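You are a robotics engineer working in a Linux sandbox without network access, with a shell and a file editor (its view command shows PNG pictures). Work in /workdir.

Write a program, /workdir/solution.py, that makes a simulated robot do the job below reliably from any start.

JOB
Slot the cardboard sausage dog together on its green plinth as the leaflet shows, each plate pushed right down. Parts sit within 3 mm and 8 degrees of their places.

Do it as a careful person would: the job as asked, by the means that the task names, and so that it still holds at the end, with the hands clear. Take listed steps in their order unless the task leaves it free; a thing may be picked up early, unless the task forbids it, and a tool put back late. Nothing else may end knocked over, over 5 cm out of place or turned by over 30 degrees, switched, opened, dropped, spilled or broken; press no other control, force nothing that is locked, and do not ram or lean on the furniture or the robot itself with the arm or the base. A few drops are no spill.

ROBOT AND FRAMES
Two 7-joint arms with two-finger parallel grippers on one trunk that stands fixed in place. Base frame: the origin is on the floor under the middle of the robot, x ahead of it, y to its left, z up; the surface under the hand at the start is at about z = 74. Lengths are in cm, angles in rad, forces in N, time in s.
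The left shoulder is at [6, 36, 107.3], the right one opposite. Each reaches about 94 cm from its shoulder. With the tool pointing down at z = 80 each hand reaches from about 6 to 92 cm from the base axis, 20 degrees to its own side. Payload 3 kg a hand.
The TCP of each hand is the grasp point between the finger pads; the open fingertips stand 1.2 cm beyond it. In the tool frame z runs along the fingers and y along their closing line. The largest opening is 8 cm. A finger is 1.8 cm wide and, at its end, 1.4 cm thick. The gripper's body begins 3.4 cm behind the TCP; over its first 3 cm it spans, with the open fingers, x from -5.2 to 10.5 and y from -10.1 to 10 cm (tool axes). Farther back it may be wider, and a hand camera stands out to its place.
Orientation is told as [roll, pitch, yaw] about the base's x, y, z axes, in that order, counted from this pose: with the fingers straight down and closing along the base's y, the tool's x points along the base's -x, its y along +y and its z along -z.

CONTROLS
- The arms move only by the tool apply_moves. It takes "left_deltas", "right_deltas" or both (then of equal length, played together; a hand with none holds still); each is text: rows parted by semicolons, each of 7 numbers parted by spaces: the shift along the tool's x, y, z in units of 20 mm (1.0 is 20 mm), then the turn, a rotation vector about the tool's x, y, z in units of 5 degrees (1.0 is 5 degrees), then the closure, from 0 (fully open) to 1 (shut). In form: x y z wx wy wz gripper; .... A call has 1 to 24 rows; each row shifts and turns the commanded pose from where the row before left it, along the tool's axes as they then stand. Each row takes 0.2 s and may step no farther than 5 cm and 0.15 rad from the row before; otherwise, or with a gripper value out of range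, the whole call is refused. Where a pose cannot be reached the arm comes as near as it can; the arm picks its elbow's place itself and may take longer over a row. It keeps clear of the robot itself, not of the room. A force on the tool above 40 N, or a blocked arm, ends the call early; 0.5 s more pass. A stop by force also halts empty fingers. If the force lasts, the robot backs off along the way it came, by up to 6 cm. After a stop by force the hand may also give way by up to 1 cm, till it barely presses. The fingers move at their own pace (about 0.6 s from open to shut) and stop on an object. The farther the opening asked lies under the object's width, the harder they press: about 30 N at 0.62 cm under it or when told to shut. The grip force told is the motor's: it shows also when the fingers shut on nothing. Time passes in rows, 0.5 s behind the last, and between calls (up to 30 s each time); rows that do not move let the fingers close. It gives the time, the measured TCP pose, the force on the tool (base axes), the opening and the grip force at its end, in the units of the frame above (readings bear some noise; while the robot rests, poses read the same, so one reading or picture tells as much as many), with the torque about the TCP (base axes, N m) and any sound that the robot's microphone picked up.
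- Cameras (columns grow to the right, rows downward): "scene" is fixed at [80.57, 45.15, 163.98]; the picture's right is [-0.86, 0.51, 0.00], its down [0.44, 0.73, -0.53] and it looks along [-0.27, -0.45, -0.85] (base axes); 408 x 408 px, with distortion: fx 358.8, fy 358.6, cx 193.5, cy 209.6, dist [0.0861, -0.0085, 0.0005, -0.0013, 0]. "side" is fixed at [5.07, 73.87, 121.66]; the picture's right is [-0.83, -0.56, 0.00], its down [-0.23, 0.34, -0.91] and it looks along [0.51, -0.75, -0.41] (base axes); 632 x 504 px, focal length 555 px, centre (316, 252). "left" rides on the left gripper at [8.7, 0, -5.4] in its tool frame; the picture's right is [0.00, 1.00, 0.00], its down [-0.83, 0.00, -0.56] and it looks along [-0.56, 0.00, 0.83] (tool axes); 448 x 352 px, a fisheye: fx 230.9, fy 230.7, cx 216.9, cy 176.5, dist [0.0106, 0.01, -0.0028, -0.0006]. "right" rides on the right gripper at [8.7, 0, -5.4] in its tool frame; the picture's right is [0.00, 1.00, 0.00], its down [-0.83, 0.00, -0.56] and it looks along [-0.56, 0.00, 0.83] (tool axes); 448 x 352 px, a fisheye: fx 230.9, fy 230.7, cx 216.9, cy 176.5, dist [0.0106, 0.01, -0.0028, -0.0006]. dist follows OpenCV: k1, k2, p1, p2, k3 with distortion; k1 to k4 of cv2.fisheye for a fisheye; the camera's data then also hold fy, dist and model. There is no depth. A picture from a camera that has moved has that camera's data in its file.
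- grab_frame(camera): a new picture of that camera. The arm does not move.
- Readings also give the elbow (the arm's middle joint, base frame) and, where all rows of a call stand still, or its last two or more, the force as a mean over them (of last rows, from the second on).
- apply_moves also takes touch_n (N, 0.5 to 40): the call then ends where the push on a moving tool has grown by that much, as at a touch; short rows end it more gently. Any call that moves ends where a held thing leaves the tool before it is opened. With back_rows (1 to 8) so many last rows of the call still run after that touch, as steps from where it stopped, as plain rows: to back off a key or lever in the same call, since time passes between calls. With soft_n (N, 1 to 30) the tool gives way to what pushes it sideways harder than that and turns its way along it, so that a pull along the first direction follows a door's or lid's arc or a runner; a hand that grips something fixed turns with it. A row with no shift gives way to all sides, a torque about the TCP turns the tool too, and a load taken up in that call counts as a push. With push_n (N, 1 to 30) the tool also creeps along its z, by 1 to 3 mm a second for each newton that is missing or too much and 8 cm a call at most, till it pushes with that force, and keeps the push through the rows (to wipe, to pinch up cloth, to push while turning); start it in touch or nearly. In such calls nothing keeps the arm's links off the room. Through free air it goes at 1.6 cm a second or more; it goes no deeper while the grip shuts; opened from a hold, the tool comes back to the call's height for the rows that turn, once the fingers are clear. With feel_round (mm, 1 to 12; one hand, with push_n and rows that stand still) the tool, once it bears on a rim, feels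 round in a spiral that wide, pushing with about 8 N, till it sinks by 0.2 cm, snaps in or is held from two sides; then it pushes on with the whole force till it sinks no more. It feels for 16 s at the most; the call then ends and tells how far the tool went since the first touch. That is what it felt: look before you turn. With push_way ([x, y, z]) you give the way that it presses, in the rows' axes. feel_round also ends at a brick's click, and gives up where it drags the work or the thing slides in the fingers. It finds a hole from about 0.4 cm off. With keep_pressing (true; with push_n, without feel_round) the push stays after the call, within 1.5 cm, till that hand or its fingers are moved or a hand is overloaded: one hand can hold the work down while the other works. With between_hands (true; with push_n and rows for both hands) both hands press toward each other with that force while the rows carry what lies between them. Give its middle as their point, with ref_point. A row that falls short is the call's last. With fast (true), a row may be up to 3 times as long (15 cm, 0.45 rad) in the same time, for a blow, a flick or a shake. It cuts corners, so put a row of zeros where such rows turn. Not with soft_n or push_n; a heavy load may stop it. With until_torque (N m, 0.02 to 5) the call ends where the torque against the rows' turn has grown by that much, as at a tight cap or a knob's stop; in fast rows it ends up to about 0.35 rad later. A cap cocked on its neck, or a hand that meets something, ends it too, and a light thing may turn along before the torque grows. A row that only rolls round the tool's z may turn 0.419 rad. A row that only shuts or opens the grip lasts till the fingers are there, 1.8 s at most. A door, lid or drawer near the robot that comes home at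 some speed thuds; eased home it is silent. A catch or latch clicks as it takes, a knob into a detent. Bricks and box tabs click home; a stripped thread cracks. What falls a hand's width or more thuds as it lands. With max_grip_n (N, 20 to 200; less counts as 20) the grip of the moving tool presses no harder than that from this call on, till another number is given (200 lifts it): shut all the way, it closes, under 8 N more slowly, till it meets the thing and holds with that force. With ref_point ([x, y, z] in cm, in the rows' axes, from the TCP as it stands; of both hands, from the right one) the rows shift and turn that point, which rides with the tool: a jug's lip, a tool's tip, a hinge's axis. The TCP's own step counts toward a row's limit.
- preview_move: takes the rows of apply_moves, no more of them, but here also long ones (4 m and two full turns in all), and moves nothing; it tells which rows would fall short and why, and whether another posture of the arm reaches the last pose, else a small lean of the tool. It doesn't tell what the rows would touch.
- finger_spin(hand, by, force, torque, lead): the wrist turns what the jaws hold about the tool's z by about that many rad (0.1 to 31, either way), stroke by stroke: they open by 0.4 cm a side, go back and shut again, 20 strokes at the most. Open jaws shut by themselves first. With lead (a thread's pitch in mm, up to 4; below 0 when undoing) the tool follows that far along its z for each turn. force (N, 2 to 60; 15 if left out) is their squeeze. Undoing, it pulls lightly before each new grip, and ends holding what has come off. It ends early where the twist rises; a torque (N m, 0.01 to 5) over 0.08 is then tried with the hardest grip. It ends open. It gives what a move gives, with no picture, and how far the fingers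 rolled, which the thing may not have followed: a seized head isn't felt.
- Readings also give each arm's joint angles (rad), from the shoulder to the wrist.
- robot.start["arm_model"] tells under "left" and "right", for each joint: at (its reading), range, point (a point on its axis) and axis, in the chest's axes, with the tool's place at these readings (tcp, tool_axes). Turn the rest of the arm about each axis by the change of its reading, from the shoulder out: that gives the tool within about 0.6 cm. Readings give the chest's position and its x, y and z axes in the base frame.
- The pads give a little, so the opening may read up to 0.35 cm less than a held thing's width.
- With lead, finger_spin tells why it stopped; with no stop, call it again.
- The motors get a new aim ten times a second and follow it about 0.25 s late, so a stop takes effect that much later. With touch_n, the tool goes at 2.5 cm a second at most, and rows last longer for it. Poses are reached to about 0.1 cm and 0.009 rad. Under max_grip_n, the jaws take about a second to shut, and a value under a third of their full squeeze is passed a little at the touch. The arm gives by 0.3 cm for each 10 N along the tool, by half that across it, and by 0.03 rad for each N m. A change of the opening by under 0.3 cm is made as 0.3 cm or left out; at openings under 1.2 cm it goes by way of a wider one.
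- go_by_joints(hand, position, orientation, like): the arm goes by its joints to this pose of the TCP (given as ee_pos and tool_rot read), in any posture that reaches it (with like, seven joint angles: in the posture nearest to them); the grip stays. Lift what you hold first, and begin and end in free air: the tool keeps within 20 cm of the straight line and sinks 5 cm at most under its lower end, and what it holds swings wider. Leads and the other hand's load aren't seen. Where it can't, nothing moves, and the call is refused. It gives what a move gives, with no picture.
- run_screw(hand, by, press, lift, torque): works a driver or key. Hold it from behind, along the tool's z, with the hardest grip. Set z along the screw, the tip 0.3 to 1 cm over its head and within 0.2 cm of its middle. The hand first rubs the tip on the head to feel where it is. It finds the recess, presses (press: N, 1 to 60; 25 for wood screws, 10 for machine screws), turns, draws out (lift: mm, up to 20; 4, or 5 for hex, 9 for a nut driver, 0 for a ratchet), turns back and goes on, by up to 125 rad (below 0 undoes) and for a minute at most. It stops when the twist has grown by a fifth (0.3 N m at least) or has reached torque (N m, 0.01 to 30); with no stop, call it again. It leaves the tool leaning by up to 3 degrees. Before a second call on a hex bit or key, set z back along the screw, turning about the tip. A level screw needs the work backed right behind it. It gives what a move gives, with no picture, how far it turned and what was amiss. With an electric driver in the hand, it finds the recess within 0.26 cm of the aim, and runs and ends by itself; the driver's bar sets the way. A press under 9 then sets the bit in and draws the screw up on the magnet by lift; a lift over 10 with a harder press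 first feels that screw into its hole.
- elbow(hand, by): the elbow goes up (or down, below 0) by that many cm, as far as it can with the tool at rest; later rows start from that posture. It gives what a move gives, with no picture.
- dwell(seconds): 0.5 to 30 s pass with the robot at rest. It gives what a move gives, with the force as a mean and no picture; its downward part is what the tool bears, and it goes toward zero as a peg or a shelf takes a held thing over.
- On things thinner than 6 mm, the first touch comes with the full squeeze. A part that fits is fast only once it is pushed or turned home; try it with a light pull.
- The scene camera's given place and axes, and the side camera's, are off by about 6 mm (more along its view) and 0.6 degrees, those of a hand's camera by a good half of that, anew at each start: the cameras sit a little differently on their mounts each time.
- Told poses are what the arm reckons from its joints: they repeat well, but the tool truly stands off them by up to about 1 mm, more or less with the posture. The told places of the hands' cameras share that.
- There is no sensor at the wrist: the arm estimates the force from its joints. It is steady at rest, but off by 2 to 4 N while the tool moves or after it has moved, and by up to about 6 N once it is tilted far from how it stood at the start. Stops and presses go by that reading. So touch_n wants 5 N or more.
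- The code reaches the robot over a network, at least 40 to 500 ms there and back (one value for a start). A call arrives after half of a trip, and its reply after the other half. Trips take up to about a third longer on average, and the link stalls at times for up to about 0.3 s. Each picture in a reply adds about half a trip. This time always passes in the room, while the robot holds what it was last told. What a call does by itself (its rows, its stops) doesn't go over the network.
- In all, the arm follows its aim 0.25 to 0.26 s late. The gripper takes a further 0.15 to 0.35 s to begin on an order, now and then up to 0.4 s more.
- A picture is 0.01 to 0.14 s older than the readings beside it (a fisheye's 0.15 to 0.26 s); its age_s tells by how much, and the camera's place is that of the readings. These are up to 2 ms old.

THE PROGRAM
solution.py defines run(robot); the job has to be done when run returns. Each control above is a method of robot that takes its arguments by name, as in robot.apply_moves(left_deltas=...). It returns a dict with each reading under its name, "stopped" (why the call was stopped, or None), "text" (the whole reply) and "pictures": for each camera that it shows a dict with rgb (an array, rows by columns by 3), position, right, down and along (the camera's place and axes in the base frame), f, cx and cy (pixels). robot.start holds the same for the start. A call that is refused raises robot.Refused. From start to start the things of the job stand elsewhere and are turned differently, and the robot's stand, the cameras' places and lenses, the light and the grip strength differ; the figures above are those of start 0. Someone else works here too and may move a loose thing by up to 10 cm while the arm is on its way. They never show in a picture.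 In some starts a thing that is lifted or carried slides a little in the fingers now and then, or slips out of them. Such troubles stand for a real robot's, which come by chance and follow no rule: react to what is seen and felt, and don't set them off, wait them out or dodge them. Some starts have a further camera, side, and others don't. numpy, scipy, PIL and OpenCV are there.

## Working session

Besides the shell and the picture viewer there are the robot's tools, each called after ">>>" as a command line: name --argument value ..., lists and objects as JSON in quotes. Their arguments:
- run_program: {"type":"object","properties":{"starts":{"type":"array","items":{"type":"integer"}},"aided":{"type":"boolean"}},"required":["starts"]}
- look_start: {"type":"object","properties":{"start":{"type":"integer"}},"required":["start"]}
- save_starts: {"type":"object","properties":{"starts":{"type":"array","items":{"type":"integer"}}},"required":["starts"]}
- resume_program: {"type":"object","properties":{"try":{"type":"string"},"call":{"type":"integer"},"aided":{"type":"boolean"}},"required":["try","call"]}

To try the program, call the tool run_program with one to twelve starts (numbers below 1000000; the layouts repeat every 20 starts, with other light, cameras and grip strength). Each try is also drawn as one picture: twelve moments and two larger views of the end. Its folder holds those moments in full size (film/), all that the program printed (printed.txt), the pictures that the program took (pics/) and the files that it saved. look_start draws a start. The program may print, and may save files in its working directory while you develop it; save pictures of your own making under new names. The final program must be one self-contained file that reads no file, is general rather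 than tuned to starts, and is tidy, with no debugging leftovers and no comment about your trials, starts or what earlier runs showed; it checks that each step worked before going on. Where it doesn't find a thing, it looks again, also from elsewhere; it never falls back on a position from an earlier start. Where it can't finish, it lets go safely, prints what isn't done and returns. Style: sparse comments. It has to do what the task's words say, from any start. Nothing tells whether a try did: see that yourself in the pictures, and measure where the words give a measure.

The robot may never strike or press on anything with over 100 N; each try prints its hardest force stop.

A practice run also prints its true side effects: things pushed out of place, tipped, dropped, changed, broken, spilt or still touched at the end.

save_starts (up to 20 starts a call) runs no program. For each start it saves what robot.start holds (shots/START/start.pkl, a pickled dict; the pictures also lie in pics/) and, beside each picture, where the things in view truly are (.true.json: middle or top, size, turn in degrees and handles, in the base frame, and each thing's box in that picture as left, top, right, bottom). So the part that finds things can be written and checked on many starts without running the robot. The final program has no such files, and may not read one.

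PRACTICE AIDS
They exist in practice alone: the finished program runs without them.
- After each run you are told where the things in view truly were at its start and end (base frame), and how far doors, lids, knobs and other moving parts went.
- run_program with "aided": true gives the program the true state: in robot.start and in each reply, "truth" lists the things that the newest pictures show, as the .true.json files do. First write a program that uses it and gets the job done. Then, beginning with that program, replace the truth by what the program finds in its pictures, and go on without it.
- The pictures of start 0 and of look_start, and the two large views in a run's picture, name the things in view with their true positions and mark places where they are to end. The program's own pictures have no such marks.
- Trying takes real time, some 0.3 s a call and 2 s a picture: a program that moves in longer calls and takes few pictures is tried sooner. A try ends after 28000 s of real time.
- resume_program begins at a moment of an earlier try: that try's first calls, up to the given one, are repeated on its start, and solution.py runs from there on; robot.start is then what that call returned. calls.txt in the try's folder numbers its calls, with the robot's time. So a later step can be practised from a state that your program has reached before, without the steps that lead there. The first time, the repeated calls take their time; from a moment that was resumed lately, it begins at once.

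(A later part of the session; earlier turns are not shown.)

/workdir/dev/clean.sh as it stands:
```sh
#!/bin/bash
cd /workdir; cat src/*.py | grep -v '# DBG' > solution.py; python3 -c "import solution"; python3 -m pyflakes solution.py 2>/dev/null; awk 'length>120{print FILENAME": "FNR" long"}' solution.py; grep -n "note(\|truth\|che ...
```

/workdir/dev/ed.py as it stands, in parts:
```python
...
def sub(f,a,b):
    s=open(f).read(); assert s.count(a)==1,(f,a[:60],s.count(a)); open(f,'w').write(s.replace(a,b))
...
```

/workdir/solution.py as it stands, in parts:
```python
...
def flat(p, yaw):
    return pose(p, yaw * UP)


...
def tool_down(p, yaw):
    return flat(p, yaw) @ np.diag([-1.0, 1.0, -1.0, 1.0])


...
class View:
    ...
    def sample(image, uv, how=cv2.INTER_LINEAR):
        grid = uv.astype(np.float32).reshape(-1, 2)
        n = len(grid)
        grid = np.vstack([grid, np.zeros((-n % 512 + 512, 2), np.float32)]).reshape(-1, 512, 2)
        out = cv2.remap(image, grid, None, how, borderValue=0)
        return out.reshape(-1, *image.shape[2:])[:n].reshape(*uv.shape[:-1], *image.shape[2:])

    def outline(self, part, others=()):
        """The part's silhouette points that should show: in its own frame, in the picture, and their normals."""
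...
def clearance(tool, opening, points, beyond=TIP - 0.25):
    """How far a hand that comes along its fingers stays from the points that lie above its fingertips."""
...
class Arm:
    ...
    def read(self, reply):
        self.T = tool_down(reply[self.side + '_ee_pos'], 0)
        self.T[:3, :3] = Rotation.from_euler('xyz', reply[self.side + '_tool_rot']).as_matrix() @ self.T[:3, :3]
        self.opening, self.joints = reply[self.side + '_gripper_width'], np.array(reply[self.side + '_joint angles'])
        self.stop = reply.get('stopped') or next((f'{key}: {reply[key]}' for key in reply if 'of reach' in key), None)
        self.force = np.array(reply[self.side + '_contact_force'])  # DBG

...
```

```bash
cd /workdir; sed -n 801,1100p src/e_job.py; cat dev/harness.py dev/t_full.py
```

```text
        arm.set_opening(2.4)
        self.back_out(arm)
        self.follow(self.views_round(arm, plinth.p), plinth)
        truth(None, self.dog[SPINE])  # DBG

    def step_aside(self, part):
        """Slides the dog away from a plate on the table that it hems in; tells whether that gained anything."""
        plinth = self.plinth
        rides = self.ground(part.centre[None])[0] == plinth.p[2] and part.hull[:, 2].min() > self.floor + 1
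        if rides or SPINE not in self.dog:
            return False
        moving = [plinth, *self.dog.values()]
        dog = carry(inv(plinth.T), np.vstack([p.skin[::2] for p in moving]))
        rest = cKDTree(self.obstacles(*moving))

        def met(T):
            return np.sum(rest.query(carry(T, dog), distance_upper_bound=0.7)[0] < 0.7)

        def gain(T):
            gap = np.linalg.norm((carry(T, dog) - part.centre)[:, :2], axis=1).min()
            return min(gap, 9) - 0.1 * np.linalg.norm(T[:3, 3] - plinth.p)

        ways = [slid(plinth.T, (x, y, 0), yaw, 6)
                for x, y, yaw in product((-4, -2, 0, 2, 4), (-4, -2, 0, 2, 4), np.radians(np.arange(-24, 25, 6)))]
        for way in sorted(ways, key=lambda way: -gain(way[-1])):
            if gain(way[-1]) < gain(plinth.T) + 1.5:
                break
            if max(map(met, way)) <= met(plinth.T) and not met(way[-1]):
                note('step aside', gain(plinth.T), gain(way[-1]), way[-1][:3, 3] - plinth.p, np.degrees(yaw_of(way[-1]) - yaw_of(plinth.T)))  # DBG
                if self.dog_place is None:
                    self.dog_place = plinth.T
                self.waiting.remove(part)
                self.slide_dog(way[-1])
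                self.look_again(part.centre)
                return True
        return False

    def step_back(self):
        for lag in (0.06, 0.12, 0.18):
            if self.dog_place is not None:
                self.slide_dog(self.dog_place, lag)
                if abs(wrap(yaw_of(self.dog_place) - yaw_of(self.plinth.T))) < 0.045:
                    break
        self.dog_place = None

    def lay_flat(self, arm):
        """Lays the held plate down where there is room to take it by its sides."""
        part, points, options = arm.load, self.obstacles(), []
        if self.dog_place is not None:
            back = self.dog_place @ inv(self.plinth.T)
            points = np.vstack([points, *(carry(back, p.skin) for p in (self.plinth, *self.dog.values()))])
        self.make_way(arm)
        spots = carry(self.mat, grid(np.arange(-12, 13, 1.5), np.arange(-33, 34, 1.5)))
        spots[:, 2] = self.ground(spots)
        higher = {z: cKDTree(points[points[:, 2] > z + 0.2, :2]) for z in set(spots[:, 2])}
        free = np.array([min(higher[p[2]].query(p[:2])[0], 8) - arm.strain(tool_down(p + UP, arm.neutral(pose(p))))
                         - (p[2] > self.floor) * (4 if part.shape is MUZZLE else 1) for p in spots])
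        for side in (1, -1):
            tool = tool_down((0, 0, 0), 0)
            normal = side * (tool @ part.held)[:3, 2]
            if normal[2] < -0.1:
                continue
            fall = turn_onto(normal, UP)
            tilt = 0.6 * fall / np.linalg.norm(fall) if normal[2] < 0.6 else 0 * fall
            tool = pose(turn=tilt) @ tool
            hull = carry(tool @ part.held, part.shape.hull)
            lying = Part(part.shape, about(hull[hull[:, 2].argmin()], fall - tilt) @ tool @ part.held)
            origin = lying.centre
            while clearance(tool, 8, grid(range(-12, 13), range(-12, 13), origin[2] - 0.6), 9) < 0.15:
                origin[2] -= 0.2
            lying.T = shifted(lying.T, origin - lying.centre - 0.5 * UP)
            _, _, pinch, opening = next(grips_on(lying, (0,)))
            for k, yaw in product(np.argsort(-free)[:150], np.arange(12) * np.pi / 6):
                spot = spots[k]
                W = flat(spot + 0.7 * UP, yaw) @ pose(-origin)
                outline = carry(W, lying.hull)
                if np.any(self.ground(0.85 * outline + 0.15 * spot) != spot[2]):
                    continue
                near = points[np.linalg.norm((points - spot)[:, :2], axis=1) < 24]
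                rooms = [higher[spot[2]].query(outline[:, :2])[0].min(), clearance(W @ tool, min(arm.opening + 3, 8), near),
                         clearance(W @ pinch, opening, near)]
                strain = arm.strain(W @ tool) + min(a.strain(W @ pinch) for a in self.arms)
                merit = 2 * min(*rooms, 1.5) + 0.3 * free[k] - strain + self.novelty(W @ tool, part)
                options.append((merit, W @ tool, spot))
        options.sort(key=lambda option: -option[0])
        goal, spot = next((o[1:] for o in options[:40] if arm.can_reach(*run_in(o[1]), o[1])), options[0][1:])
        note('lay flat', spot, goal[:3, 2], heading(goal), options[0][0])  # DBG
        self.approach(arm, goal, 5)
        arm.move(goal, stride=0.5, touch_n=6)
        arm.set_opening(min(arm.opening + 3, 8))
        arm.go(arm.aim @ pose(-3 * UP), stride=0.7)
        self.back_out(arm)
        self.look_again(spot)

    def hand_over(self, giver):
        """Turns a plate that is held by its sides upright, and takes it by its faces with the other hand."""
        taker, part = self.other(giver), giver.load
        self.make_way(giver)
        way = np.array([0.17, -giver.sign * 0.985, 0])
        lying = tool_down((0, 0, 0), 0) @ part.held
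        down = flat((0, 0, 0), np.arctan2(way[1], way[0]) - np.arctan2(lying[1, 1], lying[0, 1])) @ tool_down((0, 0, 0), 0)
        level = pose(turn=np.pi / 2 * np.cross(way, UP)) @ down
        spot = np.array([46, self.middle, self.floor + 23]) - carry(level @ part.held, part.shape.centre) * (1, 1, 0)
        self.travel(giver, shifted(down, spot))
        try:
            giver.go(shifted(level, spot), rest=1)
            part.T = levelled(giver.T @ part.held)
            if part.shape is not BODY and part.T[0, 0] > 0:
                part.T = part.T @ FLIP
            grip = grip_of(part.shape, HOLDS[BODY] if part.shape is BODY else (0, 0.37 * part.shape.height))
            goal = shifted(part.T @ grip, -0.08 * way)
            taker.closure = 0.7
            taker.go(raised(taker.aim, goal[2, 3] + 5 - taker.p[2]), raised(goal, 5))
            taker.go(goal, stride=0.6, touch_n=10)
            taker.settle(goal)
            taker.shut_on(part, 0.25, 0.6, max_grip_n=200)
            note('  handed', taker.opening, giver.opening, taker.force, giver.force)  # DBG
            giver.set_opening(min(giver.opening + 1.6, 8))
            taker.load, part.held = part, inv(grip)
            giver.go(giver.aim @ pose(-3 * UP), stride=1)
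        finally:
            aside = tool_down((50, self.middle + taker.sign * 30, taker.p[2] + 3), 0)
            taker.go(raised(taker.aim, 3), aside)
            giver.go(shifted(down, spot))

    def put_right(self, arm):
        """Gets a plate that is held in some other way than it should be out of the hand."""
        part = arm.load
        part.stray = True
        upright_in_fingers = arm.opening < 0.7 and part.held[2, 1] < -0.93
        (self.shelve if upright_in_fingers else self.lay_flat)(arm)

    def rescue(self, part):
        """Brings a stray plate one step nearer to standing ready; tells whether there was a way."""
        arm, copy = self.nearest(part.centre), Part(part.shape, part.T)
        self.make_way(arm)
        arm.closure = 1
        views = self.views_of(arm, tool_down(part.centre, np.arctan2(part.normal[1], part.normal[0] + 0.1) + np.pi / 2))
        others = [p for p in self.plates if p is not part]
        fit_stray(views, copy, others, (5, 3, 2))
        note('rescue', arm.side, part.shape.name, evidence(views, copy, others), copy.centre, copy.T[:3, 1], copy.T[:3, 2])  # DBG
        truth(None, copy)  # DBG
        if evidence(views, copy, others) > 0.55:
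            part.T = copy.T
        elif self.absent(views, part):
            self.waiting.remove(part)
            raise Trouble(f'the {part.shape.name} is not where it lay', part.centre)
        grip = self.best_grip(part)
        if not grip:
            return self.step_aside(part) or self.nudge(part)
        arm, kind = grip[:2]
        self.pick_up(part, *grip)
        if self.dog_place is not None:
            self.lay_flat(arm)
            self.step_back()
        elif kind == 'sides':
            self.hand_over(arm)
            self.put_right(self.other(arm))
        else:
            self.put_right(arm)
        return True

    # ------------------------------------------------------------ building

    def fetch(self, seat):
        """Gives the arm that holds a plate for the seat."""
        for _ in range(8):
            parts = [p for p in self.waiting if p.shape is seat.shape]
            shelved = any(not p.stray and not self.side_of(p.p) for p in parts)
            if shelved or not any(self.rescue(p) for p in parts if p.stray):
                break
        parts = [p for p in self.waiting if p.shape is seat.shape and not p.stray]
        if parts or seat in self.dog:
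            self.step_back()
        if seat in self.dog:
            return None
        goal = raised(self.target(seat) @ grip_of(seat.shape), 4)
        able = [self.left] if seat in OVERHANGING or seat is SPINE else self.arms
        able = [arm for arm in able if arm.stretch(goal) < Arm.REACH]
        if not able or not parts:
            raise Trouble(f'no {seat.shape.name} is to be had' if able else 'the dog is out of reach')
        near = min(able, key=lambda a: a.stretch(goal))
        part = max(parts, key=lambda p: (not self.side_of(p.p), near.sign * p.p[1]))
        arm = self.side_of(part.p) or near
        if arm not in able:
            self.take(arm, part)
            self.shelve(arm)
            arm = near
        if seat in OVERHANGING and self.side_of(part.p):
            self.steady()
        self.take(arm, part)
        return arm

    def fill(self, seat):
        arm = self.fetch(seat)
        if not arm:
            return
        self.insert(arm, seat)
        if not self.dog:
            self.make_room(arm, seat)
        part = self.dog[seat] = self.let_go(arm, self.target(seat), resting=not seat.release)
        if not (seat.release and self.push_down(arm, seat)):
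            self.make_way(arm)
            if not self.check(self.views_of(arm, part.T @ grip_of(part.shape)), seat):
                del self.dog[seat]
                raise Trouble(f'the {part.shape.name} does not sit in its slot', part.p)

    def inspect(self):
        body, arm = self.dog[SPINE], self.left
        self.make_way(arm)
        arm.closure = 0
        spots = [tool_down(carry(body.T, (x, 13, 2)), yaw_of(body.T) + np.pi / 2 + yaw)
                 for x, yaw in ((-17, -0.9), (-12, 0.8), (-3, -0.8), (3, 0.8))]
        views = [self.view_from(arm, arm.within_reach(T)) for T in spots]
        copy = Part(BODY, body.T)
        if fit(views, [copy], (0.2, 0.1, 0.2, 0.02, 0.02, 0.005), [p for p in self.plates if p is not body]) < 0.45:
            raise Trouble('the dog is not where it stood', self.plinth.p)
        self.relocate(body, copy.T)
        for seat in SEATS[:2:-1]:
            if not self.check(views, seat):
                top = top_of(self.dog[seat], seat.aside)
                arm = self.left if seat in OVERHANGING else self.nearest(top[:3, 3])
                self.make_way(arm)
                if seat in OVERHANGING:
                    self.steady()
                arm.closure = 1
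                self.travel(arm, raised(top, 4))
                if not self.push_down(arm, seat):
                    raise Trouble(f'the {seat.shape.name} does not sit in its slot', self.dog.pop(seat).p)

    def recover(self, trouble):
        self.unsteady()
        for arm in self.arms:
            if arm.load and not arm.stop:
                arm.move(rest=1)
            if cramped := 'reach' in str(arm.stop):
                arm.move(raised(turned(arm.T, -0.3 * arm.twist(arm.T)), 1))
            if not arm.load and -0.995 < arm.T[2, 2] < -0.5:
                self.back_out(arm)
            if cramped and not arm.load:
                self.park(arm)
                arm.unwind(0)
        if trouble.place is not None or self.missing:
            self.look_again(trouble.place)
        for arm in self.arms:
            if arm.load:
                self.put_right(arm)

    def build(self):
        """Tells whether the dog is complete."""
        trouble, setbacks = None, []
        while setbacks.count(len(self.dog)) < ATTEMPTS:
            try:
                if self.mat is None:
                    self.survey()
                    checkpoint(self)  # DBG
                elif trouble:
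                    self.recover(trouble)
                while seat := next((s for s in SEATS if s not in self.dog), None):
                    self.fill(seat)
                    self.tried.clear()
                    checkpoint(self)  # DBG
                self.inspect()
                return True
            except Exception as setback:
                trouble = setback if isinstance(setback, Trouble) else Trouble(repr(setback))
                setbacks.append(len(self.dog))
                print('Setback:', trouble)
                note('BUG', traceback.format_exc()[-700:]) if trouble is not setback else 0  # DBG
                setback_seen(self, trouble)  # DBG
        return False

    def withdraw(self):
        """Puts down whatever is still held and clears both hands away."""
        for arm in self.arms[::-1]:
            with suppress(Exception):
                if arm.load:
                    self.put_right(arm)
            with suppress(Exception):
                if arm.load:
                    arm.move(raised(arm.aim, self.floor + 2 - arm.p[2]), stride=0.5, touch_n=6)
                    arm.set_opening(8)
            with suppress(Exception):
                self.park(arm)


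def run(robot):
    job = Job(robot)
    done = job.build()
    job.withdraw()
    unfilled = ', '.join(seat.shape.name for seat in SEATS if seat not in job.dog)
    print('The dog is complete.' if done else f'Not done: {unfilled or "the final check"}.')

import pickle,time,base64,zlib,copyreg,io,traceback
np.set_printoptions(precision=2,suppress=True,linewidth=200)
SHAPES={s.name:s for s in (*KIT,PLINTH,HOLDER,RACK)}
class Proxy:
    def __init__(s,r,n=0): s.r=r; s.n=n; s.start=r.start; s.Refused=r.Refused; s.truth={}; s.t=0
    def __getattr__(s,k):
        f=getattr(s.r,k)
        def g(**kw):
            s.n+=1; out=f(**kw); s.t=out.get('t',s.t)
            if out.get('truth'): s.truth=out['truth']
            if out.get('sound'): builtins.print('   SOUND',s.n,out['sound'],file=LOG,flush=True)
            return out
        return g
PX=None; VIEWS=[]; LOG=None
import builtins
def note(*a): builtins.print(f'[{PX.n} {PX.t:.0f}s]',*[round(x,2) if isinstance(x,float) else x for x in a],file=LOG,flush=True)
class Pk(pickle.Pickler):
    def persistent_id(s,o):
        if isinstance(o,(Plate,Board)): return o.name
        if isinstance(o,Proxy): return 'robot'
        if isinstance(o,Seat) and o in SEATS: return f'seat{SEATS.index(o)}'
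        return None
    def reducer_override(s,o):
        if type(o).__name__ in('Job','Arm','Camera','Part','View'): return (Obj,(type(o).__name__,),o.__dict__)
        return NotImplemented
def Obj(n): return object.__new__(globals()[n])
class Up(pickle.Unpickler):
    def persistent_load(s,n): return PX if n=='robot' else SEATS[int(n[4:])] if n[:4]=='seat' else SHAPES[n]
    def find_class(s,m,n): return Obj if n=='Obj' else super().find_class(m,n)
def dump(o,name):
    import sys,types
    m=sys.modules.setdefault(Obj.__module__,types.ModuleType(Obj.__module__)); m.Obj=Obj
    with open(name,'wb') as f: Pk(f).dump(o)
def checkpoint(J): dump((J,PX.n),f'ck_{PX.n:04d}.pkl'); note('checkpoint',len(J.dog)); until(J)
def until(J):
    if len(J.dog)>=globals().get('UNTIL',99): globals()['UNTIL']=99; raise Enough('until')
def restore(robot,blob):
    global PX,LOG
    LOG=open('log.txt','w'); PX=Proxy(robot)
    if isinstance(blob,list):
        def off(b):
            J,n=Up(io.BytesIO(base64.b64decode(b[0]))).load()
            return sum(np.abs(a.T[:3,3]-robot.start[a.side+'_ee_pos']).sum()+np.abs(getattr(a,'joints',0)-np.array(robot.start[a.side+'_joint angles'])).sum() for a in J.arms)
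        blob,globals()['UNTIL']=min(blob,key=off)
    J,PX.n=Up(io.BytesIO(base64.b64decode(blob))).load()
    for a in J.arms: a.read(robot.start)
    migrate(J)
    return J
def migrate(J):
    if 'mat' not in J.__dict__:
        J.racks=[]; J.tried=[]; J.dog_place=None; J.place_racks()
        for a in J.arms: a.posture=np.array([0.25,0,0.09,2.2,0,0.95,0.3])
    for a in J.arms: a.robot=PX
def begin(robot):
    global PX,LOG
    if 'BLOB' in globals(): return restore(robot,BLOB)
    LOG=open('log.txt','w'); PX=Proxy(robot); return Job(PX)
_look=Arm.look
def look(arm):
    v=_look(arm)
    dump(dict(pic={**v.picture,'rgb':None},rgb=zlib.compress(np.asarray(v.picture['rgb'],np.uint8).tobytes()),tool=v.tool,opening=v.opening,side=arm.side,truth=PX.truth,camera=v.camera),f'v_{PX.n:04d}.pkl')
    return v
Arm.look=look
def true_of(part,T=None):
    sh=part.shape
    if not PX.truth or sh is HOLDER: return None,None
    mid=(0,0,-.7) if sh is PLINTH else (*((sh.outline.min(0)+sh.outline.max(0))/2),0)
    c=carry(part.T if T is None else T,mid); ts=[t for t in PX.truth if sh.name in t['name']]
    if not ts: return None,None
    t=min(ts,key=lambda t:np.linalg.norm(t['centre']-c))
    return t,t['centre']-c
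def truth(arm,part,label='  true-est'):
    t,d=true_of(part)
    if t: note(label,part.shape.name,d,'dyaw',round((t['yaw']-np.degrees(yaw_of(part.T))+90)%180-90,1),'tilt',t['tilt'])
def gap(arm,host,seat):
    t,d=true_of(arm.load,arm.T@arm.load.held); th,dh=true_of(host)
    if t and th: note('    held true-est',d,'tilt',t['tilt'],'minus host',d-dh)
def setback_seen(J,t):
    note('SETBACK',str(t)[:110],t.place); checkpoint(J)
    if 'chaos' not in str(t) and 'slipped' not in str(t): CH['extra']+=1
    if CH['extra']>CH['most']: raise Enough('stuck')
class Enough(BaseException): pass
CH=dict(p={},n=0,max=0,armed=None,rng=None,extra=0,most=4)
_take=Job.take; _move=Arm.move; _shelve=Job.shelve
def take(J,arm,part):
    if CH['max']:
        if CH['n']>=CH['max'] and CH.get('stop'): raise Enough('all recovered')
        if CH['n']<CH['max'] and CH['rng'].random()<CH['p'].get(part.shape,CH['p'][None]): CH['armed']=(part,int(CH['rng'].integers(0,12)))
    _take(J,arm,part)
    if CH['armed']: CH['live']=True
def move(arm,*goals,stride=4.0,rest=0,**o):
    if CH.get('live') and arm.load and goals and 'touch_n' not in o:
        path=arm.steps(goals,stride); k=int(CH['rng'].integers(0,len(path))); CH['armed']=None; CH['live']=False; CH['n']+=1
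        part=arm.load; rows=[]
        path=(path+[path[-1]]*3)[:k+3]
        for i,T in enumerate(path):
            d=inv(arm.aim)@T; arm.aim=T
            rows.append(' '.join(f'{v:.5f}' for v in (*d[:3, 3] / 2, *np.degrees(turn_of(d)) / 5, 1 if i<k else 0.8)))
        for i in range(-(-len(rows)%24),len(rows),24): arm.read(arm.robot.apply_moves(**{arm.side+'_deltas':'; '.join(rows[max(i,0):i+24])}))
        arm.aim=arm.T; arm.load=None; arm.closure=0.8
        raise Trouble(f'chaos: dropped {part.shape.name} at row {k}',path[-2][:3,3])
    return _move(arm,*goals,stride=stride,rest=rest,**o)
Job.take=take; Arm.move=move

def run(robot):
    J=begin(robot)
    if 'SETUP' in globals():
        CH['rng']=np.random.default_rng(int(abs(np.sum(robot.start['left_joint angles']))*1e4)+SEED); CH.update(SETUP)
    import builtins; g=globals(); g['print']=lambda *a,**k: None
    try:
        if 'BLOB' in g: J.recover(Trouble('resumed',g.get('PLACE')))
        r='DONE' if J.build() else 'GAVE UP'
        J.withdraw(); J.left.look()
    except BaseException as e:
        r=repr(e)[:150]; note('EXC',repr(e),'' if isinstance(e,Enough) else traceback.format_exc()[-900:]); checkpoint(J)
    builtins.print(r,len(J.dog),PX.n,round(PX.t),'drops',CH['n'])
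    for t in PX.truth: note(t)
```

```bash
cd /workdir; PYTHONPATH=dev python3 - <<'EOF'
from ed import *
sub(B,'''        grid = uv.astype(np.float32).reshape(-1, 2)
        n = len(grid)
        grid = np.vstack([grid, np.zeros((-n % 512 + 512, 2), np.float32)]).reshape(-1, 512, 2)
        out = cv2.remap(image, grid, None, how, borderValue=0)
''','''        points = uv.astype(np.float32).reshape(-1, 2)
        n = len(points)
        points = np.vstack([points, np.zeros((-n % 512 + 512, 2), np.float32)]).reshape(-1, 512, 2)
        out = cv2.remap(image, points, None, how, borderValue=0)
''')
EOF
dev/clean.sh; cat dev/ed.py; python3 -m pyflakes --version; python3 - <<'EOF'
import ast,re,collections
s=open('/workdir/solution.py').read()
t=ast.parse(s)
names=[n.name for n in ast.walk(t) if isinstance(n,(ast.FunctionDef,ast.ClassDef))]
for n in names:
    if len(re.findall(r'\b'+n+r'\b',s))<2: print('unused',n)
# unused locals
for f in ast.walk(t):
    if isinstance(f,ast.FunctionDef):
        st=collections.Counter(); ld=collections.Counter()
        for n in ast.walk(f):
            if isinstance(n,ast.Name): (st if isinstance(n.ctx,ast.Store) else ld)[n.id]+=1
        for a in f.args.args:
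            if a.arg not in ld and a.arg!='self': print('arg',f.name,a.arg)
        for k in st:
            if k not in ld and k!='_': print('local',f.name,k)
for m in re.finditer(r'^([A-Z_, ]+) = ',s,re.M):
    for n in m.group(1).split(','):
        n=n.strip()
        if len(re.findall(r'\b'+n+r'\b',s))<2: print('const',n)
for m in set(re.findall(r'self\.(\w+)\s*=',s)):
    if len(re.findall(r'\.'+m+r'\b',s))<2: print('attr',m)
EOF
```

```text
solution.py: 1719 long
solution.py: 1739 long
1923 solution.py
A,B,C,D,E=[f'/workdir/src/{n}.py' for n in ('a_shapes','b_vision','c_find','d_arm','e_job')]
H='/workdir/dev/harness.py'
def sub(f,a,b):
    s=open(f).read(); assert s.count(a)==1,(f,a[:60],s.count(a)); open(f,'w').write(s.replace(a,b))
def between(f,a,b,new):
    s=open(f).read(); assert s.count(a)==1,(a,s.count(a)); i=s.index(a); j=s.index(b,i); open(f,'w').write(s[:i]+new+s[j:])
unused run
arg hides eye
arg way_in height
python3.13: No module named pyflakes
```

```bash
cd /workdir; PYTHONPATH=dev python3 - <<'EOF'
from ed import *
sub(E,'''                rooms = [higher[spot[2]].query(outline[:, :2])[0].min(), clearance(W @ tool, min(arm.opening + 3, 8), near),
                         clearance(W @ pinch, opening, near)]
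''','''                rooms = [higher[spot[2]].query(outline[:, :2])[0].min(),
                         clearance(W @ tool, min(arm.opening + 3, 8), near), clearance(W @ pinch, opening, near)]
''')
sub(E,'''        down = flat((0, 0, 0), np.arctan2(way[1], way[0]) - np.arctan2(lying[1, 1], lying[0, 1])) @ tool_down((0, 0, 0), 0)
''','''        down = tool_down((0, 0, 0), np.arctan2(way[1], way[0]) - np.arctan2(lying[1, 1], lying[0, 1]))
''')
EOF
dev/clean.sh; cp solution.py dev/clean_041.py; cp -r src dev/src_041
```

```text
1923 solution.py
```

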